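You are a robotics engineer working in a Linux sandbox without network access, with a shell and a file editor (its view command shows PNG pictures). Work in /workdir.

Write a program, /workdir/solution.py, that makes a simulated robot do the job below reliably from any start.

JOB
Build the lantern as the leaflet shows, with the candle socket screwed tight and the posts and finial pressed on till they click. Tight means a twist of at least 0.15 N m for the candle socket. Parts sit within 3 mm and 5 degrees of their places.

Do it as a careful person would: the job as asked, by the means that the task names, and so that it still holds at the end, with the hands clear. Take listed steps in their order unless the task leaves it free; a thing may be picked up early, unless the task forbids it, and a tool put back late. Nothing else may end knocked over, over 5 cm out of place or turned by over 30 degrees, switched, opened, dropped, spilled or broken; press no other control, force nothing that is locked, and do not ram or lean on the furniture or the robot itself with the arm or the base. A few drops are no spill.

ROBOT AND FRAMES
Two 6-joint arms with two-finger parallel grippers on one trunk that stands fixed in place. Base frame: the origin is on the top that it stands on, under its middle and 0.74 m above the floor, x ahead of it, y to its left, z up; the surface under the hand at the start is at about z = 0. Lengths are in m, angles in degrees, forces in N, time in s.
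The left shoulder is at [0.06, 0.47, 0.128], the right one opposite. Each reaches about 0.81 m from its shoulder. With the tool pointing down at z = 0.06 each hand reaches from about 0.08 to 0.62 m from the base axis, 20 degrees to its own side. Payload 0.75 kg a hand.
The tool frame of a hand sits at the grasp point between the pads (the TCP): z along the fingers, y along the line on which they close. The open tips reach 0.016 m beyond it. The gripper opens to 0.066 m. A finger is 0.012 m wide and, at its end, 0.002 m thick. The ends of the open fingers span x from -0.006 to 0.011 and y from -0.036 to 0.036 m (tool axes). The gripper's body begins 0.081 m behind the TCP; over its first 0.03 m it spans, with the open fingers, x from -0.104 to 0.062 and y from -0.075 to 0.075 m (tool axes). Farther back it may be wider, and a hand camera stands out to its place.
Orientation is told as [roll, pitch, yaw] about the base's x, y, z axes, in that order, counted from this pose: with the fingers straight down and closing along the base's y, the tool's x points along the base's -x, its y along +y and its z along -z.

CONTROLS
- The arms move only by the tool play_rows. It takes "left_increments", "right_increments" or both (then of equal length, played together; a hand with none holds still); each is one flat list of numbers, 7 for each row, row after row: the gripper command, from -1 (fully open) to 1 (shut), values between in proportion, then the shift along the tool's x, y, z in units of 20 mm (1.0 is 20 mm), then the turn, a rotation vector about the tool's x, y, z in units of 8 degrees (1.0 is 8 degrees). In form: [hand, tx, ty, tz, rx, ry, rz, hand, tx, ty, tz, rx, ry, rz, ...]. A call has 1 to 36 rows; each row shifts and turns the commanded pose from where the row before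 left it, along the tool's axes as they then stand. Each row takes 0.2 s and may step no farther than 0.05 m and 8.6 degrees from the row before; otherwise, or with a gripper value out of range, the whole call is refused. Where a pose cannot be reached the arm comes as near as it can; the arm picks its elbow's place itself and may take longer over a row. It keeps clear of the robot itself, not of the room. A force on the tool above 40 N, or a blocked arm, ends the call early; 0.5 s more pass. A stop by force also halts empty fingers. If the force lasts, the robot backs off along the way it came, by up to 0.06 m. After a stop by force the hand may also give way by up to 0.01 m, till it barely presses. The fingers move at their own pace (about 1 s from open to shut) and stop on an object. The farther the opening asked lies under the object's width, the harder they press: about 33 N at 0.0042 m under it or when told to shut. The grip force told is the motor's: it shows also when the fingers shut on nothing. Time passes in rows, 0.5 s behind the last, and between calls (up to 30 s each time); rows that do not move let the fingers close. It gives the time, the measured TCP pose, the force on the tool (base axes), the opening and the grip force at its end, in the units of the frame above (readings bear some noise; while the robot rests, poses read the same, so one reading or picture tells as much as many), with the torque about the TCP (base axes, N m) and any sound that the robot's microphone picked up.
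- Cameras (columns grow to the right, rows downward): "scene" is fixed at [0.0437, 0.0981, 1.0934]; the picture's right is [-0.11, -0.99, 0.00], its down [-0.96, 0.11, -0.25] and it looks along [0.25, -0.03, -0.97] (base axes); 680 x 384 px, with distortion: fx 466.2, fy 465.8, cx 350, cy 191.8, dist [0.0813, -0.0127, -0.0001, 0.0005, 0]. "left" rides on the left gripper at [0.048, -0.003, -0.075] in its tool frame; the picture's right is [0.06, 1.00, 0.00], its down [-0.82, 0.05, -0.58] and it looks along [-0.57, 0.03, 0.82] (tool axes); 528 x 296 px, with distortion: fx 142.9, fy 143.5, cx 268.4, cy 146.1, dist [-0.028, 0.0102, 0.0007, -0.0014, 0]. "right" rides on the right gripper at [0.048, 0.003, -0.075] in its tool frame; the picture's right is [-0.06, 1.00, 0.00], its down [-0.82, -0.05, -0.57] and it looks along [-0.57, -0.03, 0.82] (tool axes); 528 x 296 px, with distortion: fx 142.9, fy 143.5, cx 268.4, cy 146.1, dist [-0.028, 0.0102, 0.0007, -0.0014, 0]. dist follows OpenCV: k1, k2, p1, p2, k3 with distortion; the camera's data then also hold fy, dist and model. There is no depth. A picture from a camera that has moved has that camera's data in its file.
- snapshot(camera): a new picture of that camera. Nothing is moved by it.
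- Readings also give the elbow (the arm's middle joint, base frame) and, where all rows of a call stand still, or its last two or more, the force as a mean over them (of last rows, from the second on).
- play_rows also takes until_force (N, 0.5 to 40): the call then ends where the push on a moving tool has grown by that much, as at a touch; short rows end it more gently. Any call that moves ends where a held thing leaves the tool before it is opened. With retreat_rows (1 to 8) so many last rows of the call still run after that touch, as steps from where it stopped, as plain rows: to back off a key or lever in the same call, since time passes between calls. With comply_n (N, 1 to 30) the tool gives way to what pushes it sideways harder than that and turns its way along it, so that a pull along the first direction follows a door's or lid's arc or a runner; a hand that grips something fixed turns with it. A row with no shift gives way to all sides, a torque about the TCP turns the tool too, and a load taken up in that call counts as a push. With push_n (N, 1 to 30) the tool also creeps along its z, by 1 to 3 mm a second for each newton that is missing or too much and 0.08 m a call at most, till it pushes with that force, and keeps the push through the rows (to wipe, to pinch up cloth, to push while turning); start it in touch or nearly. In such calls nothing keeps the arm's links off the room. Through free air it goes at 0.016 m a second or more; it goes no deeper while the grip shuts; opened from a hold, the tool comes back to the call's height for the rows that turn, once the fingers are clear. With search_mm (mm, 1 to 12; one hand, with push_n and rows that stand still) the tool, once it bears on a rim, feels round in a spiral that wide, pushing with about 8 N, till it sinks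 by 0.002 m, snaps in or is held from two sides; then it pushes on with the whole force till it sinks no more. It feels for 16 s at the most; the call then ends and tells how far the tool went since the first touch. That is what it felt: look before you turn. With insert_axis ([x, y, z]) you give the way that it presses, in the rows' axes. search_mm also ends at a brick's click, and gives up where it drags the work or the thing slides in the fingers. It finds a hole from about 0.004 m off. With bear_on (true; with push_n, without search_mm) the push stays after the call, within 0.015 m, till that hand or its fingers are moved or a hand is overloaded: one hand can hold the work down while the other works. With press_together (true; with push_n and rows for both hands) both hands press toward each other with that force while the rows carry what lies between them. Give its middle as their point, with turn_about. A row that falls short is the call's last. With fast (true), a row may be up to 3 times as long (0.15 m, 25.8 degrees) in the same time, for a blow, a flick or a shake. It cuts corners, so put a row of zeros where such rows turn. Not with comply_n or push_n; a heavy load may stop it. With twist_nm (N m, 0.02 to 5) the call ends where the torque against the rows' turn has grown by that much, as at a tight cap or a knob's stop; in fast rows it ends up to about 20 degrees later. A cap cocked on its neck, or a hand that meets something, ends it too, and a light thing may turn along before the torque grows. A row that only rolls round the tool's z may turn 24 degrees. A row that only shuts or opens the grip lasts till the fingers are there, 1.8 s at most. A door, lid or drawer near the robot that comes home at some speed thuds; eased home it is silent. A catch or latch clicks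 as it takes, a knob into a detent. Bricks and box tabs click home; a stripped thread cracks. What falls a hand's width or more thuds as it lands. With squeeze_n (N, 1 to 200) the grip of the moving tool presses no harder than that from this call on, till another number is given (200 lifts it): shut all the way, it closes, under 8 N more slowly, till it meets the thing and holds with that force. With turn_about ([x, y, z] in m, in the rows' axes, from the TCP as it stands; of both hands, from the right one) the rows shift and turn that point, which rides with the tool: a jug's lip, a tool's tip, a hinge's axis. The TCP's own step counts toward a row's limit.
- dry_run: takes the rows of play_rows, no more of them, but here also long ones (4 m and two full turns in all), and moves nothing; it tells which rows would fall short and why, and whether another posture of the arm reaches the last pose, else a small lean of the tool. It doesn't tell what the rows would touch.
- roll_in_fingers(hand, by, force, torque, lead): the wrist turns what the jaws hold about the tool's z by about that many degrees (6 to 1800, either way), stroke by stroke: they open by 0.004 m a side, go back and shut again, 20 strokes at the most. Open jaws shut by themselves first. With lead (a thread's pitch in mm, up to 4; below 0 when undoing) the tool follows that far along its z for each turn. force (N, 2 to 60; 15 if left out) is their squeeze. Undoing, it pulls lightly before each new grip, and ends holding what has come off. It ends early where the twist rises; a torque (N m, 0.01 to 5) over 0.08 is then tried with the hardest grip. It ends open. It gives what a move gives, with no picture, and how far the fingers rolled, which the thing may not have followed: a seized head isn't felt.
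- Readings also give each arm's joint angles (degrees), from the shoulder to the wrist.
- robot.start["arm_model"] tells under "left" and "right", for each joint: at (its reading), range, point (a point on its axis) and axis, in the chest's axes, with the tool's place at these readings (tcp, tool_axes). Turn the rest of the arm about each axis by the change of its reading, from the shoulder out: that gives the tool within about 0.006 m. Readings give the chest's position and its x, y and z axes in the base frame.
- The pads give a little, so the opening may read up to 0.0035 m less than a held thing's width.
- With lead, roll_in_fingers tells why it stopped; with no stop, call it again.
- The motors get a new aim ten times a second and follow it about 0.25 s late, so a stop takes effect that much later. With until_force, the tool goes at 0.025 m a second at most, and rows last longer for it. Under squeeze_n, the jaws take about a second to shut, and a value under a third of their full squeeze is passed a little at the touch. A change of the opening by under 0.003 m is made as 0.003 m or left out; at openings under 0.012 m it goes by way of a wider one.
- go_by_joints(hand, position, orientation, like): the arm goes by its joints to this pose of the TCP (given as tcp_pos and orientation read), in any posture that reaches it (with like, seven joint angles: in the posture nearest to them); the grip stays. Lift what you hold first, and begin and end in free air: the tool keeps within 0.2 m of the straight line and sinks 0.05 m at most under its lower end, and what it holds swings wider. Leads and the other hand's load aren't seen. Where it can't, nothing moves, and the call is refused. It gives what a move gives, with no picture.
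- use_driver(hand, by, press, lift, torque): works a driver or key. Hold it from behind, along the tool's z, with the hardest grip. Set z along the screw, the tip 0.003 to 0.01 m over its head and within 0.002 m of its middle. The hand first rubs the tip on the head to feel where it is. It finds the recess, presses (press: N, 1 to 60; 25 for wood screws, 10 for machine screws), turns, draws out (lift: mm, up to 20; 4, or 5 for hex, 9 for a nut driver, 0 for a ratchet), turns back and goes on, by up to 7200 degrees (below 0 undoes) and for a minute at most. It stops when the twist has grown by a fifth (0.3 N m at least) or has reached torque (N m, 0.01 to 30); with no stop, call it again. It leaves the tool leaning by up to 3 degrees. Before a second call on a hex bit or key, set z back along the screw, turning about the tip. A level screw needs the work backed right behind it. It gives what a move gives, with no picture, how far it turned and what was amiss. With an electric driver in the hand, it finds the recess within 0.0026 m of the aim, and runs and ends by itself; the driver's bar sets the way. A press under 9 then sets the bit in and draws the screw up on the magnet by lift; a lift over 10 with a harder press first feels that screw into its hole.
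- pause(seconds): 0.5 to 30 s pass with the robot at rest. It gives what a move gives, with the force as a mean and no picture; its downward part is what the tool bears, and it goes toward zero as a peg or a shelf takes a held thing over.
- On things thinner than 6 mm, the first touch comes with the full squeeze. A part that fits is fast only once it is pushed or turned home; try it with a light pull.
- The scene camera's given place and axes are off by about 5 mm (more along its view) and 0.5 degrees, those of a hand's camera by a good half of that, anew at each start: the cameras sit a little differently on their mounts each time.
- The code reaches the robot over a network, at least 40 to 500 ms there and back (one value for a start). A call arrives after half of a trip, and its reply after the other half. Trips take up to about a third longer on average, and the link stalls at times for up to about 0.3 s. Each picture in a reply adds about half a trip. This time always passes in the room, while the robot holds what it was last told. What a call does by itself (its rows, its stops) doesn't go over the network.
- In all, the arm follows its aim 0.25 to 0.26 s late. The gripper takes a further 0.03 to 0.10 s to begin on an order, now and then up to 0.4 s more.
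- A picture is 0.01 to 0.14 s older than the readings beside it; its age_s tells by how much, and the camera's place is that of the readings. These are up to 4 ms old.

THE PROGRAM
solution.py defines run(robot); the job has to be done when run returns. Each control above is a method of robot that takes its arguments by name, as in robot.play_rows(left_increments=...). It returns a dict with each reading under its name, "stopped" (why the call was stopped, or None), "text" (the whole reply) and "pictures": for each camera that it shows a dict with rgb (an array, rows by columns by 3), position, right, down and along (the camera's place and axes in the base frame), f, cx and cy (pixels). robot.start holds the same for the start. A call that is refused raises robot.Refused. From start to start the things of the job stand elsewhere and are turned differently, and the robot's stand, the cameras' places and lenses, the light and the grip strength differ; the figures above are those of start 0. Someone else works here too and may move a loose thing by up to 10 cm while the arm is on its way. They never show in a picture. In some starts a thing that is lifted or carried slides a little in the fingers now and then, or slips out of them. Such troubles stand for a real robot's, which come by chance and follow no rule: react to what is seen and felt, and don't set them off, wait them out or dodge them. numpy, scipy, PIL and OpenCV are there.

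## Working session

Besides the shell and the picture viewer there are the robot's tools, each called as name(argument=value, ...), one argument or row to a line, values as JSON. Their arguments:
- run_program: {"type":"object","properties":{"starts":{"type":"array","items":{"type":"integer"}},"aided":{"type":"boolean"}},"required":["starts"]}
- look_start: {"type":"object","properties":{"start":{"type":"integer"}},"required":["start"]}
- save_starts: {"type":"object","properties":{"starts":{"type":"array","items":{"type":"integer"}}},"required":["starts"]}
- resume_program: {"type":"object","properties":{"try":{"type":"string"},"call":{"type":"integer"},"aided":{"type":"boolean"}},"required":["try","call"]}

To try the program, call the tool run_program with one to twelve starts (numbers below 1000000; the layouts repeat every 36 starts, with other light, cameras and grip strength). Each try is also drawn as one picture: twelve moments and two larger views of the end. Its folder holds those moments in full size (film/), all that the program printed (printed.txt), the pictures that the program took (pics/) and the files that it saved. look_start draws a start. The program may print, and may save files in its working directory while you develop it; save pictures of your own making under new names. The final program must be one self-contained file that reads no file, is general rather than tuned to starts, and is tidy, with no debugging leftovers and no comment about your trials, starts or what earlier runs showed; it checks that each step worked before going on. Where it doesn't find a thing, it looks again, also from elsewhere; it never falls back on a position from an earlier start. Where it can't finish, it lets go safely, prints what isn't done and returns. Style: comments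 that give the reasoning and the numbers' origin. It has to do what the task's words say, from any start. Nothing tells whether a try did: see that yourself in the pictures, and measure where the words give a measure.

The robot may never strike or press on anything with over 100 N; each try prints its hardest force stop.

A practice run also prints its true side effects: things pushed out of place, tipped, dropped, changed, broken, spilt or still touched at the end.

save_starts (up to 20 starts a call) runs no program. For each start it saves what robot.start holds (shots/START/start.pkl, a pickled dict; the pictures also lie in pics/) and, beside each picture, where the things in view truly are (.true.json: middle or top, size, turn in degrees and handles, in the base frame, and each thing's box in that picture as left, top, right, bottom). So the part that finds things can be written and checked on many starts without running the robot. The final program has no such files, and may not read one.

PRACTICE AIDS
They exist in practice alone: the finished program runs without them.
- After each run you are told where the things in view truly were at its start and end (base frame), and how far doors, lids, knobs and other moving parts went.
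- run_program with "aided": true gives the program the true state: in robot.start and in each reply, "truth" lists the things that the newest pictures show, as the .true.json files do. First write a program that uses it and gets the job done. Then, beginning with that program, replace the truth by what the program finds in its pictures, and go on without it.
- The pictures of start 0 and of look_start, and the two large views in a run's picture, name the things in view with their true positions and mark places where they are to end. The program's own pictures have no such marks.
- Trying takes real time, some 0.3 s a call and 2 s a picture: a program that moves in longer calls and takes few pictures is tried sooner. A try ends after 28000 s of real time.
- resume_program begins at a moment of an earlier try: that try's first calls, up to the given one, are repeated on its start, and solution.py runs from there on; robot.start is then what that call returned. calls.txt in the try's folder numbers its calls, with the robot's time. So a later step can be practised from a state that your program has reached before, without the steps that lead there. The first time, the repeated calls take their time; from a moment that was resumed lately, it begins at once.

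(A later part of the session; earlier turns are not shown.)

```bash
cd /workdir && cat src/10_kin.py src/20_shapes.py
```

```text
"""Builds the leaflet's lantern with two arms.

The parts are found by laying their outlines over the pictures. One Kalman filter holds the places
of all parts together with the errors of the arms' readings, so every picture also calibrates the
arm that took it. Each part is then taken with a grip that reaches both the part and its place
clear of everything else, lined up by eye, set down by feel, and checked.

Poses are 4 x 4 matrices. Lengths are in m and angles in radians unless a name says otherwise.
"""
import collections
import contextlib
import copy
import functools
import itertools

import cv2
import numpy as np
from scipy.spatial import ConvexHull
from scipy.spatial.transform import Rotation

MM = 0.001
DEG = np.pi / 180
UP = np.array([0.0, 0.0, 1.0])
HANDS = ("left", "right")
OTHER = {"left": "right", "right": "left"}


class Trouble(Exception):
    """A step did not work; the text says what was seen or felt."""


class NoWay(Trouble):
    """An arm cannot get to a pose; nothing has moved."""


class Missing(Trouble):
    """A thing is not where it was thought to be."""

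    def __init__(self, body, text="is not where it was"):
        super().__init__(f"the {body.name} {text}")
        self.body = body


# ---------------------------------------------------------------------------------- poses

def pose(position=(0, 0, 0), axes=None):
    result = np.eye(4)
    result[:3, 3] = position
    if axes is not None:
        result[:3, :3] = axes
    return result


def turn(axis, angle):
    """Rotation about axis 0, 1 or 2; an array of angles gives a stack of matrices."""
    angle = np.asarray(angle, float)
    i, j = (axis + 1) % 3, (axis + 2) % 3
    result = np.zeros(angle.shape + (3, 3))
    result[..., axis, axis] = 1
    result[..., i, i] = result[..., j, j] = np.cos(angle)
    result[..., j, i] = np.sin(angle)
    result[..., i, j] = -np.sin(angle)
    return result


def spin(vector):
    return Rotation.from_rotvec(vector).as_matrix()


def spin_of(axes):
    return Rotation.from_matrix(axes).as_rotvec()


def inverse(frame):
    return pose(-frame[:3, 3] @ frame[:3, :3], frame[:3, :3].T)


def carry(frame, points):
    return np.asarray(points) @ frame[:3, :3].T + frame[:3, 3]


def nudged(frame, twist):
    """The frame shifted by twist[:3] and turned about its own origin by twist[3:]."""
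    return pose(frame[:3, 3] + twist[:3], spin(twist[3:]) @ frame[:3, :3])


def raised(frames, height):
    result = np.array(frames)
    result[..., 2, 3] += height
    return result


def miss(frame, other):
    """Distance and angle between two poses."""
    return np.linalg.norm(frame[:3, 3] - other[:3, 3]), np.linalg.norm(spin_of(frame[:3, :3].T @ other[:3, :3]))


def lever(offset):
    """Turns the twist of a frame into that of a point fixed to it at this offset."""
    result = np.eye(6)
    result[:3, 3:] = np.cross(offset, np.eye(3))
    return result


def both(axes):
    return np.kron(np.eye(2), axes)


def unit(vector):
    return vector / (np.linalg.norm(vector, axis=-1, keepdims=True) + 1e-12)


def heading(vector):
    return np.arctan2(vector[1], vector[0])


def doubt(shift, tilt=0.0, yaw=0.0, rise=None):
    """A pose's uncertainty from mm across and up, and degrees of tilt and yaw."""
    return np.array([shift * MM] * 2 + [(shift if rise is None else rise) * MM] + [tilt * DEG] * 2 + [yaw * DEG])


def grid(area, step):
    """Points on the table at the middles of cells, about a step wide, that fill an area."""
    counts = np.ceil((area[1] - area[0]) / step - 1e-6).astype(int)
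    cells = (np.array(list(np.ndindex(*counts))) + 0.5) / counts
    return np.pad(area[0] + cells * (area[1] - area[0]), ((0, 0), (0, 1)))


# ---------------------------------------------------------------------------------- the arms

# The tool's axes at orientation [0, 0, 0]: fingers down, hand camera on the robot's side.
FINGERS_DOWN = np.diag([-1.0, 1.0, -1.0])
# Link lengths and joint ranges as robot.start["arm_model"] gives them; its third joint is fixed
# and left out. The two arms count their first, fourth and last joint in opposite senses.
SHOULDER = {"left": np.array([0.06, 0.47, 0.128]), "right": np.array([0.06, -0.47, 0.128])}
SENSE = {"left": -1.0, "right": 1.0}
UPPER_ARM = np.array([0.0596, 0.0, 0.300])
FOREARM, WRIST_TO_TCP = 0.300, 0.1997
# The ranges are narrowed by a few degrees, the size of the readings' error. A straight elbow
# (11 degrees) and a straight wrist (0) are kept away from, as rows cannot steer through them.
JOINT_LOW = np.array([-150, -95, 26, -165, 14, -170]) * DEG
JOINT_HIGH = np.array([150, 66, 168, 165, 121, 170]) * DEG


def links(hand, joints):
    """Poses of the upper arm, the forearm and the tool, for one row of joints or many."""
    q = np.moveaxis(np.asarray(joints), -1, 0)
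    sense = SENSE[hand]
    upper = turn(2, sense * q[0]) @ turn(1, q[1])
    fore = upper @ turn(1, q[2])
    tool = fore @ turn(2, sense * q[3]) @ turn(1, q[4]) @ turn(2, sense * q[5])
    elbow = SHOULDER[hand] + upper @ UPPER_ARM
    tcp = elbow + FOREARM * fore[..., 2] + WRIST_TO_TCP * tool[..., 2]
    frames = np.zeros((3,) + q.shape[1:] + (4, 4))
    frames[..., 3, 3] = 1
    for frame, axes, at in zip(frames, (upper, fore, tool), (SHOULDER[hand], elbow, tcp)):
        frame[..., :3, :3], frame[..., :3, 3] = axes, at
    return frames


def forward(hand, joints):
    return links(hand, joints)[2]


def jacobian(hand, joints):
    frames = forward(hand, joints + np.vstack([np.zeros(6), 1e-6 * np.eye(6)]))
    return np.hstack([frames[1:, :3, 3] - frames[0, :3, 3],
                      spin_of(frames[1:, :3, :3] @ frames[0, :3, :3].T)]).T / 1e-6


def solve(hand, tool):
    """Joints for one tool pose or many, elbow up and wrist bent down; ranges are not checked."""
    x, y, z = np.moveaxis(tool[..., :3, 3] - WRIST_TO_TCP * tool[..., :3, 2] - SHOULDER[hand], -1, 0)
    upper, kink = np.linalg.norm(UPPER_ARM), np.arctan2(UPPER_ARM[0], UPPER_ARM[2])
    bend = np.arccos(np.clip((x * x + y * y + z * z - upper**2 - FOREARM**2) / (2 * upper * FOREARM), -1, 1))
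    lean = np.arctan2(np.hypot(x, y), z) - np.arctan2(FOREARM * np.sin(bend), upper + FOREARM * np.cos(bend))
    rest = turn(1, -lean - bend) @ turn(2, -np.arctan2(y, x)) @ tool[..., :3, :3]
    sense = SENSE[hand]
    return np.stack([sense * np.arctan2(y, x), lean - kink, bend + kink,
                     sense * np.arctan2(rest[..., 1, 2], rest[..., 0, 2]), np.arccos(np.clip(rest[..., 2, 2], -1, 1)),
                     sense * np.arctan2(rest[..., 2, 1], -rest[..., 2, 0])], axis=-1)


def joint_room(joints):
    """How far the joint nearest to the end of its range is from it; below 0 is out of reach. So is a
    wrist within 6 cm of the first joint's axis, where rows cannot steer that joint."""
    lean, bend = joints[..., 1], joints[..., 2]
    out = UPPER_ARM[0] * np.cos(lean) + UPPER_ARM[2] * np.sin(lean) + FOREARM * np.sin(lean + bend)
    return np.minimum(np.minimum(joints - JOINT_LOW, JOINT_HIGH - joints).min(axis=-1), (out - 0.06) / FOREARM)


def tool_axes(towards, lean):
    """Fingers leaning from straight down towards a heading. They close square to that heading,
    and the hand camera is on the side that they lean away from (for a lean below 0, on top)."""
    return turn(2, towards) @ turn(1, -lean) @ FINGERS_DOWN


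# ---------------------------------------------------------------------------------- shapes

class Shape:
    """Convex pieces, each of one material. Sizes are given in mm."""

    def __init__(self, creases=False):
        self.creases = creases      # whether edges within one material show well enough to use
        self.planes, self.materials, self.corners, self.radius = [], [], np.zeros((0, 3)), 0.0
        self.lines, self.rings, self.cones = [], [], []
        self.bulk = []              # (middle, half sizes) of what the arms have to keep clear of
        self.spots = None           # points on and round a plain face, and which of them are on it

    def piece(self, material, corners):
        corners = np.asarray(corners, float) * MM
        planes = ConvexHull(corners).equations
        self.planes.append(planes[np.unique(planes.round(5), axis=0, return_index=True)[1]])
        self.materials.append(MATERIALS.index(material))
        self.corners = np.vstack([self.corners, corners])
        self.radius = np.linalg.norm(self.corners, axis=1).max()
        return self

    def box(self, material, half, low, high, at=(0, 0), top=None, lid=None):
        """A block, or with the half sizes of its top a stump of a pyramid; lid is its top's own material."""
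        signs = np.array([(1, 1), (-1, 1), (-1, -1), (1, -1)])
        foot = np.c_[signs * half + at, [low] * 4]
        head = np.c_[signs * (half if top is None else top) + at, [high] * 4]
        self.lines += list(zip(head * MM, np.roll(head, 1, 0) * MM))
        if high - low > 0.5:        # anything thinner is a mark on a face: a hole or a groove
            self.lines += list(zip(foot * MM, np.roll(foot, 1, 0) * MM)) + list(zip(foot * MM, head * MM))
        if lid:
            self.piece(lid, np.vstack([head - 0.1 * UP, head + 0.05 * UP]))
        return self.piece(material, np.vstack([foot, head]))

    def lathe(self, material, profile, at=(0, 0)):
        """A turned piece from (radius, height) pairs, bottom up."""
        around = np.arange(16) * np.pi / 8
        for (r0, z0), (r1, z1) in zip(profile, profile[1:]):
            if z1 > z0:
                self.piece(material, [(at[0] + r * np.cos(a), at[1] + r * np.sin(a), z)
                                      for r, z in ((r0, z0), (r1, z1)) for a in around])
            if z1 - z0 > 0.5:
                self.cones.append(np.array([*at, r0, z0, r1, z1]) * MM)
        flat = profile[-1][1] - profile[0][1] <= 0.5
        for r, z in profile[-1 if flat else 0:]:
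            ring = np.array([*at, r, z]) * MM
            self.rings = [other for other in self.rings if np.abs(other - ring).max() > 0.2 * MM] + [ring]
        return self

    def bowl(self, material, section):
        """A hollow turned wall from its section: inner foot, inner rim, outer rim, outer foot."""
        for start in np.arange(16) * np.pi / 8:
            self.piece(material, [(1.01 * r * np.cos(a), 1.01 * r * np.sin(a), z)
                                  for r, z in section for a in (start, start + np.pi / 8)])
        self.rings += [np.array([0, 0, r, z]) * MM for r, z in section[2:]]
        self.cones.append(np.array([0, 0, *section[3], *section[2]]) * MM)
        return self

    def fills(self, half, low, high, at=(0, 0)):
        """Room that the shape takes up: a block, or for a single half size a cylinder."""
        self.bulk.append((np.array([*at, (low + high) / 2]) * MM, np.append(half, (high - low) / 2) * MM))
        return self

    def plain(self, low, high):
        """Spreads points 12 mm apart between two corners, over a face and a little past its edges."""
        spots = np.array(list(itertools.product(*(np.arange(a, b + 1, 12) for a, b in zip(low, high))))) * MM
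        self.spots = spots, np.any([(spots @ planes[:, :3].T + planes[:, 3]).max(axis=1) < 0 for planes in self.planes], axis=0)
        return self

    def padded(self, margin):
        self.bulk = [(middle, half + margin) for middle, half in self.bulk]
        return self

    def outline(self, eye, step):
        """Points about a step apart on all edges as seen from the eye, with their directions and
        the number of the line, or quarter of a ring, that each lies on."""
        lines = list(self.lines)
        for x, y, r0, z0, r1, z1 in self.cones:
            off = eye[:2] - (x, y)
            cosine = (r0 + (r1 - r0) * (eye[2] - z0) / (z1 - z0)) / (np.hypot(*off) + 1e-9)
            if abs(cosine) < 1:
                for a in heading(off) + np.arccos(cosine) * np.array([1, -1]):
                    lines.append([np.array([x + r * np.cos(a), y + r * np.sin(a), z])
                                  for r, z in ((r0, z0), (r1, z1))])
        points, directions, numbers = [], [], []
        for a, b in lines:
            count = int(np.clip(np.linalg.norm(b - a) / step, 1, 40))
            points.append(a + (np.arange(count)[:, None] + 0.75) / (count + 0.5) * (b - a))
            directions.append(np.tile(unit(b - a), (count, 1)))
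            numbers.append(np.full(count, 4 * len(numbers)))
        for x, y, r, z in self.rings:
            count = int(np.clip(2 * np.pi * r / step, 6, 90))
            a = np.arange(count) * 2 * np.pi / count
            points.append(np.c_[x + r * np.cos(a), y + r * np.sin(a), np.full(count, z)])
            directions.append(np.c_[-np.sin(a), np.cos(a), np.zeros(count)])
            numbers.append(4 * len(numbers) + np.arange(count) * 4 // count)
        return np.vstack(points), np.vstack(directions), np.concatenate(numbers)

    def cast(self, eye, rays, shrink=0.0):
        """Distance along each ray to the first piece (infinite for none), and its material."""
        depth, material = np.full(len(rays), np.inf), np.zeros(len(rays), int)
        for planes, kind in zip(self.planes, self.materials):
            height = planes[:, :3] @ eye + planes[:, 3] + shrink
            slope = rays @ planes[:, :3].T
            crossing = -height / np.where(np.abs(slope) < 1e-9, 1e-9, slope)
            enter = np.where(slope < -1e-9, crossing, 0).max(axis=1)
            leave = np.where(slope < -1e-9, np.inf, crossing).min(axis=1)
            hit = (enter < leave) & (enter < depth)
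            depth[hit], material[hit] = enter[hit], kind
        return depth, material


# How each material looks: mean and spread of log green, log red/green and log green/blue, with
# the table's own colour taken off. "robot" is never trusted as a backdrop.
PALETTE = {
    "table": ((0.00, 0.00, 0.00), (0.22, 0.03, 0.07)),
    "mahogany": ((-1.10, 0.47, 0.16), (0.30, 0.12, 0.14)),
    "hole": ((-2.30, 0.40, -0.05), (0.40, 0.22, 0.16)),
    "pine": ((-0.38, 0.22, 0.35), (0.32, 0.07, 0.11)),
    "groove": ((-1.30, 0.32, 0.44), (0.45, 0.11, 0.19)),
    "oak": ((-0.80, 0.31, 0.30), (0.55, 0.08, 0.13)),
    "brass": ((-0.70, 0.31, 0.76), (0.40, 0.09, 0.26)),
    "brass wall": ((-0.95, 0.36, 0.62), (0.55, 0.12, 0.33)),      # mirrors what is round it
    "tin": ((-0.20, 0.02, 0.00), (0.38, 0.06, 0.14)),
    "tin wall": ((-0.55, 0.04, 0.04), (0.35, 0.04, 0.09)),
    "wax": ((-0.02, 0.00, -0.01), (0.25, 0.04, 0.09)),
    "lit wax": ((0.20, -0.01, -0.06), (0.15, 0.04, 0.07)),
    "red": ((-1.50, 1.30, 0.08), (0.42, 0.30, 0.13)),
    "green": ((-0.60, -0.60, 0.62), (0.36, 0.22, 0.20)),
    "blue": ((-1.08, -0.30, -0.78), (0.28, 0.18, 0.18)),
    "yellow": ((-0.21, 0.17, 1.12), (0.24, 0.07, 0.26)),
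    "red glass": ((-1.60, 1.03, 0.07), (0.75, 0.55, 0.16)),
    "green glass": ((-0.80, -0.10, 0.36), (0.50, 0.26, 0.28)),
    "blue glass": ((-1.25, 0.00, -0.48), (0.58, 0.20, 0.35)),
    "yellow glass": ((-0.55, 0.34, 1.09), (0.20, 0.09, 0.48)),
    "shelf": ((-0.70, 0.38, 0.65), (0.45, 0.08, 0.20)),
    "paper": ((0.05, -0.01, -0.14), (0.20, 0.03, 0.05)),
    "finger": ((-1.60, 0.00, -0.10), (0.35, 0.10, 0.15)),
    "print": ((-0.87, 0.15, 0.24), (0.45, 0.25, 0.16)),
    "robot": ((0.00, 0.00, 0.00), (9.00, 9.00, 9.00)),
}
MATERIALS = list(PALETTE)
MEANS, SPREADS = np.array(list(PALETTE.values())).transpose(1, 0, 2)
# In shade the table gets darker and warmer, much like brass or wood; this is a usual measure of it.
SHADE = 0.5 * np.array([-1, 0.16, 0.28])
MOTLEY = ("print", "red glass", "green glass", "blue glass", "yellow glass")

# The parts, measured in the hand cameras' pictures. Each stands upright on its origin, as it does
# in the lantern, except that a post's origin is at its shoulder, over the tenon.
BASE_TOP, POST_OFFSET, CANDLE_LENGTH = 36 * MM, 55 * MM, 57 * MM
CORNERS = ((1, 1), (-1, 1), (-1, -1), (1, -1))


def base_shape(step=18, top=36, stud=2.9, tip=49.4, half=78, hole=7.6, at=55):
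    shape = Shape().box("mahogany", half, step, top).box("print", 84, 0, step - 3).box("mahogany", 84, step - 3, step)
    for x, y in CORNERS:
        shape.box("hole", hole, top, top + 0.05, at=(at * x, at * y))
    return shape.lathe("brass", [(stud, top), (stud, tip), (1.5, 52)]).fills((84, 84), 0, 36).fills(3, 36, 52)


def dish_shape(foot=24.1, rim=27.7, high=11, wall=1.3, floor=1.8, inner=22.9, hole=3.6):
    shape = Shape(creases=True).lathe("tin", [(inner, floor - 0.4), (inner, floor)])
    shape.bowl("tin wall", [(inner, floor), (rim - wall, high), (rim, high), (foot, 0)])
    return shape.lathe("table", [(hole, floor), (hole, floor + 0.05)]).fills(27.5, 0, 12)


def socket_shape(stem=8.9, neck=14.2, shoulder=18.9, cup=14.4, high=38.5, bore=10.7):
    shape = Shape().lathe("brass wall", [(stem, 0), (stem, neck), (cup, shoulder), (cup, high - 0.1)])
    shape.lathe("brass", [(cup, high - 0.1), (cup, high)]).lathe("groove", [(bore, high), (bore, high + 0.05)])
    return shape.fills(14.3, 18, 39).fills(9, 0, 18)


def candle_shape(radius=9.8, high=CANDLE_LENGTH / MM):
    shape = Shape().lathe("wax", [(radius, 0), (radius, high - 0.1)])
    return shape.lathe("lit wax", [(radius, high - 0.1), (radius, high)]).fills(10, 0, 61)


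def post_shape(half=11.5, high=130.1, peg=4.2, tip=141.7, groove=2.6):
    shape = Shape(creases=True).box("pine", half, 0, high).box("pine", 6.5, -14, 0)
    shape.box("groove", (half + 0.05, groove), 0.1, high - 8).box("groove", (groove, half + 0.05), 0.1, high - 8)
    # The grooves run out into funnels, so their ends show no edge.
    shape.lines = [(a, b) for a, b in shape.lines if a[2] != b[2] or a[2] not in (0.1 * MM, (high - 8) * MM)]
    return shape.lathe("pine", [(peg, high), (peg, high + 5), (1.5, tip)]).fills((11.5, 11.5), 0, 130).fills(5, -14, 141)


def pane_shape(colour, half=47.8, thick=1.95, high=127.8, border=10.8):
    shape = Shape().box(colour + " glass", (half - border, 0.6), border, high - border)
    for side in (1, -1):
        shape.box(colour, (border / 2, thick), 0, high, at=(side * (half - border / 2), 0))
    shape.box(colour, (half - border, thick), 0, border).box(colour, (half - border, thick), high - border, high)
    return shape.fills((48, 2), 0, 128)


def frame_shape(outer=71.8, inner=40.2, high=12.8, hole=5.4):
    shape = Shape()
    middle, bar = (outer + inner) / 2, (outer - inner) / 2
    for side in (1, -1):
        for half, at in (((outer, bar), (0, side * middle)), ((bar, inner), (side * middle, 0))):
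            shape.box("mahogany", half, 0, high, at).fills(half, 0, high, at)
    for x, y in CORNERS:
        shape.lathe("hole", [(hole, high), (hole, high + 0.05)], at=(55 * x, 55 * y))
    return shape


def roof_shape(eaves=66, low=12, ridge=16, high=48, chimney=15.9, cap=67.5, pin=3.7, lip=38):
    shape = Shape(creases=True).box("tin", eaves, low, high, top=ridge).box("tin", lip, 0, low)
    shape.lathe("tin", [(chimney, high), (chimney, cap)]).lathe("brass", [(pin, cap), (pin, 75), (1.2, 79)])
    for half, bottom in ((66, 12), (53, 21), (41, 30), (28, 39)):
        shape.fills((half, half), bottom, bottom + 9)
    return shape.fills((lip, lip), 0, 12).fills(16, 48, 68).fills(4, 68, 79)


def finial_shape(collar=10.7, neck=12, belly=13.8, waist=19.4, upper=10.7, shoulder=29.1, crown=2, high=34):
    profile = [(collar, 0), (collar, neck), (belly, waist), (upper, shoulder), (crown, high)]
    return Shape().lathe("red", profile).fills(14, 0, 34)


def holder_shape(long=108, wide=24.3, step=6, high=24):
    return Shape().box("oak", (108, 30), 0, step).box("oak", (long, wide), step, high).fills((108, 30), 0, 24)


def rack_shape():
    """The tops of the slots' cheeks catch the light, and look as pale as pine."""
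    shape = Shape().box("oak", (40, 90), 0, 8)
    for slot, side in itertools.product(PANE_SLOTS, (1, -1)):
        shape.box("oak", (40, 4.3), 8, 34, at=(0, slot / MM + side * 7.4), lid="pine")
    return shape.fills((40, 90), 0, 34)


def shelves_shape(gap=260, wide=421, deep=215, high=115, slab=14):
    """The two shelves at the back of the table; the origin lies midway between their fronts."""
    shape = Shape().fills((20, 900), 0, 900, at=(deep + 30, 0))     # the wall behind them
    for side in (1, -1):
        at = (deep / 2, side * (gap + wide / 2))
        shape.box("shelf", (deep / 2, wide / 2), high - slab, high, at).fills((deep / 2, wide / 2), 0, high, at)
        for y in np.linspace(gap + 7, gap + wide - 7, 4):
            shape.box("shelf", (deep / 2 - 2, 6), 0, high - slab, at=(deep / 2, side * y))
        shape.fills((45, 140), high, high + 85, at=(105, side * (gap + 280)))   # their tins
    return shape.plain((6, -702, high - 1), (deep, 702, high - 1))


def leaflet_shape(half=210, high=305):
    shape = Shape().box("paper", (1, half), 0, high).fills((30, half), 0, high, at=(28, 0))
    return shape.plain((0, -half - 30, -18), (0, half + 30, high + 24))


# Where the posts stand along their holder's x and the panes along their rack's y.
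POST_SLOTS = np.array([-84, -28, 28, 84]) * MM
PANE_SLOTS = np.array([-69, -23, 23, 69]) * MM


def finger_shape(width, tip=16, near=8.3, far=-1.5, root=-28, flare=7.6, slope=25, side=19.8):
    """The two fingers' sharp edges in the tool frame, which show where the hand camera sits."""
    shape = Shape()
    for s in (1, -1):
        def at(x, y, z):
            return np.array([x, s * (width / MM / 2 + y), z])
        a, b, c, d = at(near, 0, tip), at(far, 0, tip), at(root, flare, -55), at(side, slope, -40)
        shape.piece("finger", [a, b, c, d, at(near, 1.5, tip), at(far, 1.5, tip), at(root, slope, -55)])
        shape.lines += [(a * MM, b * MM), (b * MM, (b + 0.85 * (c - b)) * MM),
                        (at(near, 1.5, tip) * MM, (0.4 * at(near, 1.5, tip) + 0.6 * d) * MM)]
    return shape


ARM_GAP = 12 * MM       # extra room round an arm: between two arms the errors of both add up


@functools.lru_cache(None)
def hand_shape(width):
    """What the hand hides, with a millimetre or two to spare."""
    shape = Shape()
    for s in (1, -1):
        for sections in (((17.5, -5.5, 7, -0.7, 4), (-40, -25, 20, -0.7, 27), (-58, -33, 22, -0.7, 28)),
                         ((-38, -30, 22, 2, 27), (-47, -33, 29.5, 2, 27.5), (-57, -33, 29.5, 2, 27.5),
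                          (-80, -33, 20, 2, 28))):
            shape.piece("robot", [(x, s * (width / MM / 2 + y), z) for z, x0, x1, y0, y1 in sections
                                  for x in (x0, x1) for y in (y0, y1)])
    for half, low, high, x in (((28, 80), -98, -74, -6), ((44, 44), -225, -95, 0), ((40, 30), -138, -88, -80)):
        shape.box("robot", half, low, high, at=(x, 0)).fills(half, low, high, at=(x, 0))
    reach = width / MM / 2
    shape.fills((14, reach + 14), -15, 17).fills((30, reach + 27), -75, -15)
    return shape.fills((22, 14), -110, -66, at=(42, 0)).padded(ARM_GAP)


def limb_shapes():
    """Upper arm and forearm, each in its own frame, stout enough to cover their motors."""
    upper, fore = Shape(), Shape()
    for limb, half, low, high, x in ((upper, (35, 55), -30, 320, 0), (upper, (60, 55), 260, 345, 35),
                                     (fore, (35, 55), -30, 90, 0), (fore, (30, 30), 90, 210, 0),
                                     (fore, (40, 45), 200, 335, 0)):
        limb.box("robot", half, low, high, at=(x, 0)).fills(half, low, high, at=(x, 0))
    return upper.padded(ARM_GAP), fore.padded(ARM_GAP)


def stand_shape():
    """The arms' feet, the pole between them with its head, and the wall on the right at its nearest."""
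    shape = Shape().lathe("robot", [(58, 0), (58, 30), (40, 90)]).fills(58, 0, 90)
    shape.piece("robot", [(x + dx, y, z) for x, z in ((0, 60), (-165, 565)) for dx in (-22, 22) for y in (-20, 20)])
    for y in (470, -470):
        shape.lathe("robot", [(105, 0), (105, 15), (70, 15), (60, 130)], at=(60, y))
        # The robot itself keeps its hands this far from the feet, as dry_run tells.
        shape.box("robot", (60, 45), 0, 50, at=(-60, y)).fills(112, 0, 88, at=(60, y)).fills(64, 0, 155, at=(60, y))
    shape.box("robot", (38, 52), 660, 720, at=(-115, 0)).box("robot", (22, 20), 550, 740, at=(-160, 0))
    for z in range(90, 600, 85):
        shape.fills((38, 22), z, z + 85, at=((18 - z) / 3.06, 0))
    return shape.fills((70, 55), 600, 750, at=(-130, 0)).fills((900, 20), 0, 900, at=(0, -660))
```

```bash
cd /workdir && cat src/60_find.py
```

```text
# ---------------------------------------------------------------------------------- finding things

TABLE = np.array([(-0.06, -0.58), (0.60, 0.72)])    # corners of the top, as far as the arms work on it
BACK = np.array([(0.38, -0.12), (0.60, 0.28)])      # the part of it, along the wall, where the leaflet can stand
FURNITURE = 4       # mm by which the shapes of the leaflet and the shelves may be wrong
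MOVED = 0.12        # how far from its place a thing is looked for first: it may be moved by 10 cm


def area_round(point, reach):
    return np.clip(point[:2] + reach * np.array([[-1], [1]]), *TABLE)


class Search:
    """Looks for a body, with all that rides on it, in one picture: on the table, or if the base is
    given, on that."""

    def __init__(self, world, picture, body, base=None):
        self.world, self.picture, self.body, self.base = world, picture, body, base
        self.family = world.family(body)
        self.level = BASE_TOP if base else 0
        self.ground = [(Shape().box("mahogany", 900, -1, 0), pose(BASE_TOP * UP))] if base else []
        # Pixels that show other known things, or lie on the picture's border, are covered.
        camera = world.camera(picture.camera)[0]
        columns, rows = np.meshgrid(*(np.arange(1, size, 3) for size in picture.size))
        rays = picture.rays(np.c_[columns.ravel(), rows.ravel()]) @ camera[:3, :3].T
        self.others = world.scene(without=[base] + [member for member, _ in self.family] + world.lost())
        mask = np.isfinite(first_hits(self.others, camera[:3, 3], rays)[0]).reshape(rows.shape)
        mask[[0, -1]], mask[:, [0, -1]] = True, True
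        mask = cv2.resize(mask.astype(np.uint8), tuple(picture.size), interpolation=cv2.INTER_NEAREST)
        self.covered = cv2.dilate(mask, np.ones((5, 5), np.uint8))
        # Most of the rest of the top is bare, which gives the table's colour in this light.
        tint, top = picture.tints(0.8), picture.pixels(carry(inverse(camera), grid(TABLE, 0.01)))[None]
        bare = sample(tint, top)[sample(self.covered, top, cv2.INTER_NEAREST) == 0]
        self.tint = tint - np.median(bare if len(bare) else tint.reshape(-1, 3), axis=0).astype(np.float32)

    def judge(self, frame, shifts):
        """The best few (likeness, pose) among a pose's shifts. A few edges weed out most of them."""
        camera = self.world.camera(self.picture.camera)[0]
        parts = [(member.shape, local) for member, local in self.family]
        edges = Edges(self.picture, camera, parts, frame, self.ground, margin=-120)
        if self.base:       # the grain of its dark wood would pass for any edge of unknown sign
            edges.keep(np.any(edges.between == MATERIALS.index("mahogany"), axis=1))
            edges.signed = ~edges.crease
        if np.sum(~edges.crease) < 10:
            return []
        edges.keep(self.world.random.permutation(len(edges)))
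        for count, kept in ((16, 80), (120, 3)):
            some = copy.copy(edges)
            some.keep(slice(count))
            pixels = self.picture.pixels(some.seen + (shifts @ camera[:3, :3])[:, None])
            score = some.likeness(self.tint, self.covered, pixels, 1.6)
            best = np.argsort(-score)[:kept]
            shifts, score = shifts[best], score[best]
        return [(value, pose(shift) @ frame) for value, shift in zip(score, shifts)]

    def merit(self, share):
        """How well the body matches where it is, from 0 to 1, given the share of its edges that fit."""
        return share * sum(score for score, _ in self.judge(self.body.local, np.zeros((1, 3))))

    def borne(self, frame):
        """On the base, a thing's middle has to lie inside the edge, or it would have fallen off."""
        if self.base is None:
            return True
        middle = carry(inverse(self.world.pose(self.base)) @ frame, self.body.shape.corners).mean(axis=0)
        return np.abs(middle[:2]).max() < 75 * MM

    def scan(self, area, rest, period):
        """Slides the outline over an area of the table in all its turns; the best places come first.
        It is drawn anew for each tile, as it changes with the angle of view."""
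        eye, radius = self.world.camera(self.picture.camera)[0][:3, 3], self.body.shape.radius
        tile = min(0.22 if self.picture.camera == "scene" else 0.1, (area[1] - area[0]).max())
        found = []
        for centre in grid(area, tile):
            pixel = np.linalg.norm(centre - eye) / self.picture.focal[0]
            shifts = grid(np.array([[-1, -1], [1, 1]]) * tile / 2, max(min(1.8 * pixel, radius / 7), 1.5 * MM))
            # From one turn to the next, the rim moves by some 6 px.
            for towards in np.arange(0, period + 1e-6, np.clip(6 * pixel / radius, 7 * DEG, 30 * DEG)):
                found += self.judge(pose(centre + self.level * UP, turn(2, towards)) @ rest, shifts)
        return [frame for score, frame in sorted(found, key=lambda entry: -entry[0]) if score > 0.07 and self.borne(frame)]

    def candidates(self, area, rest, period, refuted):
        """The best few places that differ from each other and from refuted ones, and are not taken up."""
        def among(frame, others, distance, angle):
            return any(np.less(miss(frame, other), (distance, angle)).all() for other in others)

        chosen, middle = [], self.body.shape.corners.mean(axis=0, keepdims=True)
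        for frame in self.scan(area, rest, period):
            if (len(chosen) < 8 and not among(frame, chosen, 12 * MM, 20 * DEG) and not among(frame, refuted, 25 * MM, 50 * DEG)
                    and (self.body.large or gaps_to(self.others, carry(frame, middle), 0.01)[0] > -5 * MM)):
                chosen.append(frame)
        return chosen

    def place(self, area, rests, merit, refuted=(), least=MATCH):
        """Fits the body at the best places in turn and leaves it at the best of them, if enough of its
        edges match there and the match has some merit (1 is perfect). Returns that merit, or 0. The first
        way to rest is the likely one; unlike ones have more look-alikes than cases, and count half."""
        world, body = self.world, self.body
        before = best = world.save()
        merit /= 2 if body.large else 1     # more of a large thing is hidden, and little resembles it
        for frames in [self.candidates(area, *rest, refuted) for rest in rests]:
            for frame in frames:
                odds = 1 if abs(frame[2, 2] - rests[0][0][2, 2]) < 0.4 else 0.5
                world.restore(before)
                world.spot(body, frame, doubt(6, 0.05, np.clip(0.4 / body.shape.radius, 4, 15), 0.3), self.picture.camera)
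                share = world.observe(self.picture, body, whole=True, least=least) or 0
                value = odds * self.merit(share)
                if share >= least and value > merit and self.borne(body.local):
                    best, merit = world.save(), value
        world.restore(best)
        return 0 if best is before else merit

    def furnish(self, turns):
        """Finds furniture, which is plain and partly out of view, by its colour: it stands where its face
        covers most pixels of that colour, and fewest lie just outside. Its edges then tell the rest."""
        world, body, (spots, on) = self.world, self.body, self.body.shape.spots
        own, table = (np.exp(-np.square((self.tint - MEANS[kind]) / SPREADS[kind]).sum(axis=2) / 6)
                      for kind in (body.shape.materials[0], 0))
        votes = ((2 * own / (own + table + 0.05) - 1) * (self.covered == 0)).astype(np.float32)
        camera, shifts, found = world.camera("scene")[0], grid(BACK, 0.008), []
        for _, frame in turned(np.eye(4), turns):
            points = carry(inverse(camera) @ frame @ body.rests[0][0], spots)
            score = sample(votes, self.picture.pixels(points + (shifts @ camera[:3, :3])[:, None])) @ np.where(on, 1, -1)
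            found.append((score.max() / on.sum(), pose(shifts[score.argmax()]) @ frame @ body.rests[0][0]))
        score, frame = max(found, key=lambda entry: entry[0])
        if score < 0.05:
            raise Trouble(f"the {body.name} cannot be made out")
        world.spot(body, frame, doubt(5, 0.05, 2, 0.05) if len(turns) > 1 else doubt(12, 0.05, 0.1, 0.05), "scene")
        world.observe(self.picture, body, least=0.3)


class Eyes:
    """Takes the pictures, and moves idle hands to where they see what is wanted."""

    def __init__(self, world, arms, base, things):
        self.world, self.arms, self.base = world, arms, base
        self.things = things        # what stands on the table at first, large things before small
        self.confirmed = {}         # what a hand has seen from close by, with the merit of its best view
        self.upset = set()          # what may have fallen over
        self.fingers = world.add("fingers", None)
        for hand in HANDS:
            self.see_fingers(Picture(hand, arms.robot.start["pictures"][hand]))
        self.blank = world.save()

    def snapshot(self, camera):
        picture = Picture(camera, self.arms.call("snapshot", camera=camera)["pictures"][camera])
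        if camera in HANDS:
            self.world.read_joints(camera, solve(camera, picture.given @ inverse(self.world.seat[camera])))
        return picture

    def see_fingers(self, picture):
        world, hand = self.world, picture.camera
        self.fingers.shape = finger_shape(world.width[hand])
        world.put(self.fingers, np.eye(4), doubt(0.25, 0.15, 0.15), hand)
        world.observe(picture, self.fingers, arms=[OTHER[hand]])
        self.fingers.local = None

    def look(self, hands, *bodies, anew=None):
        """Takes pictures and learns from the bodies in them; tells how well each one matched. Any of
        them may have crept a little since it was last seen. A hand sees its own pane edge-on, to no use."""
        world, pictures, shares = self.world, [self.snapshot(hand) for hand in hands], {}
        for body in dict.fromkeys(bodies):
            if body is None or not body.known or body.fast:
                continue
            world.loosen(body, 0.3 * body.give)
            shares[body] = world.track([each for each in pictures if not (body.flat and body.parent == each.camera)], body)
            if miss(world.pose(body), world.camera(hands[0])[0])[0] > 0.36:
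                continue
            if body.parent is None and not body.large:
                shares[body] = self.scrutinise(pictures[0], body, shares[body], body is anew)
            elif seen(shares[body]):
                self.confirmed.setdefault(body, 0)
        return shares

    def scrutinise(self, picture, body, share, anew):
        """The few edges of a small thing may match by chance, so its colours have to agree as well. From
        afar its two ends are easily mixed up, so it may be searched for anew round its place; a new
        pose then has to beat the best view so far of the old one. Returns the share that matched."""
        def rate():
            base = self.base if self.marks(body)[:, 2].min() > BASE_TOP / 2 else None
            return Search(self.world, picture, body, base).merit(share or 0)

        merit = max(rate(), self.confirmed.get(body, 0)) if seen(share) else 0
        area = area_round(self.marks(body).mean(axis=0), 0.045)
        if anew and self.search(picture, body, area, self.rests_near(body), max(merit + 0.05, 0.2)):
            share = self.world.observe(picture, body)
            merit = rate()
        if merit > 0.2:
            self.confirmed[body] = merit
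        return share

    def search(self, picture, body, area, rests, merit, refuted=()):
        """Searches an area of the table and, for a small thing that has fallen, the top of the base too."""
        found = Search(self.world, picture, body).place(area, rests, merit, refuted)
        if body in self.upset and not body.large and self.base.known:
            top = area_round(self.base.local[:3, 3], 0.085)
            return Search(self.world, picture, body, self.base).place(top, rests, max(found, merit, 0.2), refuted) or found
        return found

    def find_wick(self, candle):
        """The ends of a lying candle differ only by the wick, a pale speck that shows from the side:
        4 to 7 mm past that end, the middle line is brighter than the lines 3 mm to both sides of it."""
        world = self.world
        hand = self.peer(self.marks(candle), across=heading(candle.local[:3, 2]), rises=(50, 65, 80))
        if not hand or not seen(self.look([hand], self.base, candle)[candle]):
            raise Missing(candle)
        picture, aside = self.snapshot(hand), unit(np.cross(UP, candle.local[:3, 2]))
        ends, ridges = [candle.local, candle.local @ pose(CANDLE_LENGTH * UP, turn(0, np.pi))], []
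        for frame in ends:
            line = carry(frame, np.outer(CANDLE_LENGTH + np.arange(4, 8) * MM, UP))
            points = line + np.arange(-5, 6)[:, None, None] * MM * aside
            bright = sample(picture.rgb[..., 2], picture.pixels(carry(inverse(world.camera(hand)[0]), points)))
            ridges.append((bright[3:-3] - np.maximum(bright[:-6], bright[6:])).max(axis=0).mean())
        candle.local = ends[np.argmax(ridges)]
        self.confirmed[candle] = 1      # no search by edges may overrule this

    def standing(self, large=False):
        return [body for body in self.things if body.known and body.parent is None and (body.large or not large)]

    def peer(self, marks, hands=HANDS, across=None, rises=(35, 50, 65)):
        """Takes the free hand that does it best to look at some points; tells which, if either can."""
        world = self.world
        views = [(*lookout(world, hand, marks, across=across, rises=rises), hand) for hand in hands if not world.load(hand)]
        for _, tool, hand in sorted(views, key=lambda view: view[0]):
            if tool is not None:
                with contextlib.suppress(NoWay):
                    self.arms.park(OTHER[hand])
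                    self.arms.opening[hand] = OPEN
                    self.arms.visit(hand, tool)
                    return hand
        return None

    def marks(self, body):
        return load_balls(body.shape, self.world.pose(body))[:, :3]

    def confirm(self, body, camera=None):
        """Has a hand check a thing's place from close by, each time across the last hand's view."""
        self.confirmed.pop(body, None)
        for _ in range(2):
            across = heading(self.world.pose(camera)[:3, 1]) + np.pi / 2 if camera in HANDS else None
            camera = self.peer(self.marks(body), across=across)
            if camera:
                self.look([camera], *self.standing(large=True), body.root, body, *self.standing(), anew=body)
            if body in self.confirmed:
                return True
        return False

    def rests_near(self, body):
        """A large thing with its load looks different from each side; it is taken to have been
        turned by less than 45 degrees. A small one rests as it did, unless it may have fallen over."""
        rests = body.rests
        if body.known and body.parent is None and body.large:
            return [(pose(axes=turn(2, -45 * DEG) @ body.local[:3, :3]), 90 * DEG)]
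        if body.known:
            rests = sorted(rests, key=lambda rest: abs(rest[0][2, 2] - self.world.pose(body)[2, 2]))
        return rests if body in self.upset or body.parent else rests[:1]

    def views(self, near):
        """Cameras with the areas to search in their pictures: from above first, then with the hands
        all over the table, beginning near a point and with what is hidden from above."""
        def remote(spot):
            cell = grid(area_round(spot, 0.1), 0.025)
            cell = cell[gaps_to(things, cell + 0.01 * UP, 0.02) > 0.015] + 0.02 * UP
            return np.linalg.norm(spot[:2] - near[:2]) - 0.015 * len(cell) * hidden(things, eye, cell)

        for area in (area_round(near, MOVED), TABLE):
            for hand in HANDS:
                self.arms.park(hand)
            yield "scene", area
        things, eye = self.world.scene(without=self.world.lost()), self.world.camera("scene")[0][:3, 3]
        for spot in sorted(grid(TABLE, 0.19), key=remote):
            hand = self.peer(grid(area_round(spot, 0.06), 0.06), rises=(50, 65, 80))
            if hand:
                self.look([hand], *self.standing(large=True))
                yield hand, area_round(spot, 0.13)

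    def lose(self, body, area):
        """Forgets where a thing is. Until it is found, the arms keep above all of an area."""
        height = max(carry(local, member.shape.corners)[:, 2].max() for member, local in self.world.family(body))
        body.haze = Shape().fills((area[1] - area[0]) / 2 / MM, 0, height / MM, at=area.mean(axis=0) / MM)
        body.local = None

    def find(self, body):
        """Makes sure of a thing's place, or else searches for it until a hand confirms a new one. Nothing
        resembles a large thing, so for that a clear match is enough."""
        world, refuted, last = self.world, [], (body.parent, body.local)
        near, rests, area = np.append(TABLE.mean(axis=0), 0), self.rests_near(body), TABLE
        if body.known:
            world.loosen(body, 3 * body.give)
            near = world.pose(body)[:3, 3]
            area = area_round(near, MOVED + body.shape.radius)
            if self.confirm(body):
                return
        self.lose(body, area)
        try:
            for camera, region in self.views(near) if rests else ():
                merit = self.search(self.snapshot(camera), body, region, rests, 0.15, refuted)
                if merit:
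                    if self.confirm(body, camera) or (body.large and merit > 0.3):
                        return
                    refuted.append(body.local)
                    self.lose(body, area)
            raise Missing(body, "is nowhere to be seen")
        except Trouble:
            body.parent, body.local = last
            self.upset.add(body)
            raise

    def overlook(self, leaflet, shelves):
        """Searches one picture from above for everything."""
        world, picture = self.world, self.snapshot("scene")
        Search(world, picture, leaflet).furnish(np.arange(-16, 17, 4) * DEG)
        Search(world, picture, shelves).furnish([0])
        for body in self.things:
            Search(world, picture, body).place(TABLE, body.rests[:1], 0.15)

    def survey(self, leaflet, shelves):
        """Finds everything, and calibrates both arms on the base, whose square shows it best. A false
        match may have spoilt an earlier survey, so nothing of that is kept."""
        self.world.restore(self.blank)
        self.confirmed.clear()
        base = self.base
        for body in self.things:
            self.lose(body, TABLE)
        for hand in HANDS:
            self.arms.park(hand)
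        self.overlook(leaflet, shelves)
        if not base.known:
            self.find(base)
        for hand, (across, rise) in itertools.product(HANDS, ((0, 55), (90, 40), (45, 70))):
            if self.peer(self.marks(base), [hand], across * DEG, (rise, rise + 12)):
                if not seen(self.look([hand], *self.standing(large=True))[base]):
                    self.find(base)
        for body in self.things:
            if body not in self.confirmed:
                self.find(body)

    def check_table(self):
        """Looks from above whether one of the large things has been moved, as the arms might run into it."""
        world, picture = self.world, self.snapshot("scene")
        for body in self.standing(large=True):
            share = world.track([picture], body, whole=True)
            if share is not None and share < MATCH:
                Search(world, picture, body).place(area_round(body.local[:3, 3], MOVED), self.rests_near(body), 0.2, least=0.65)
```

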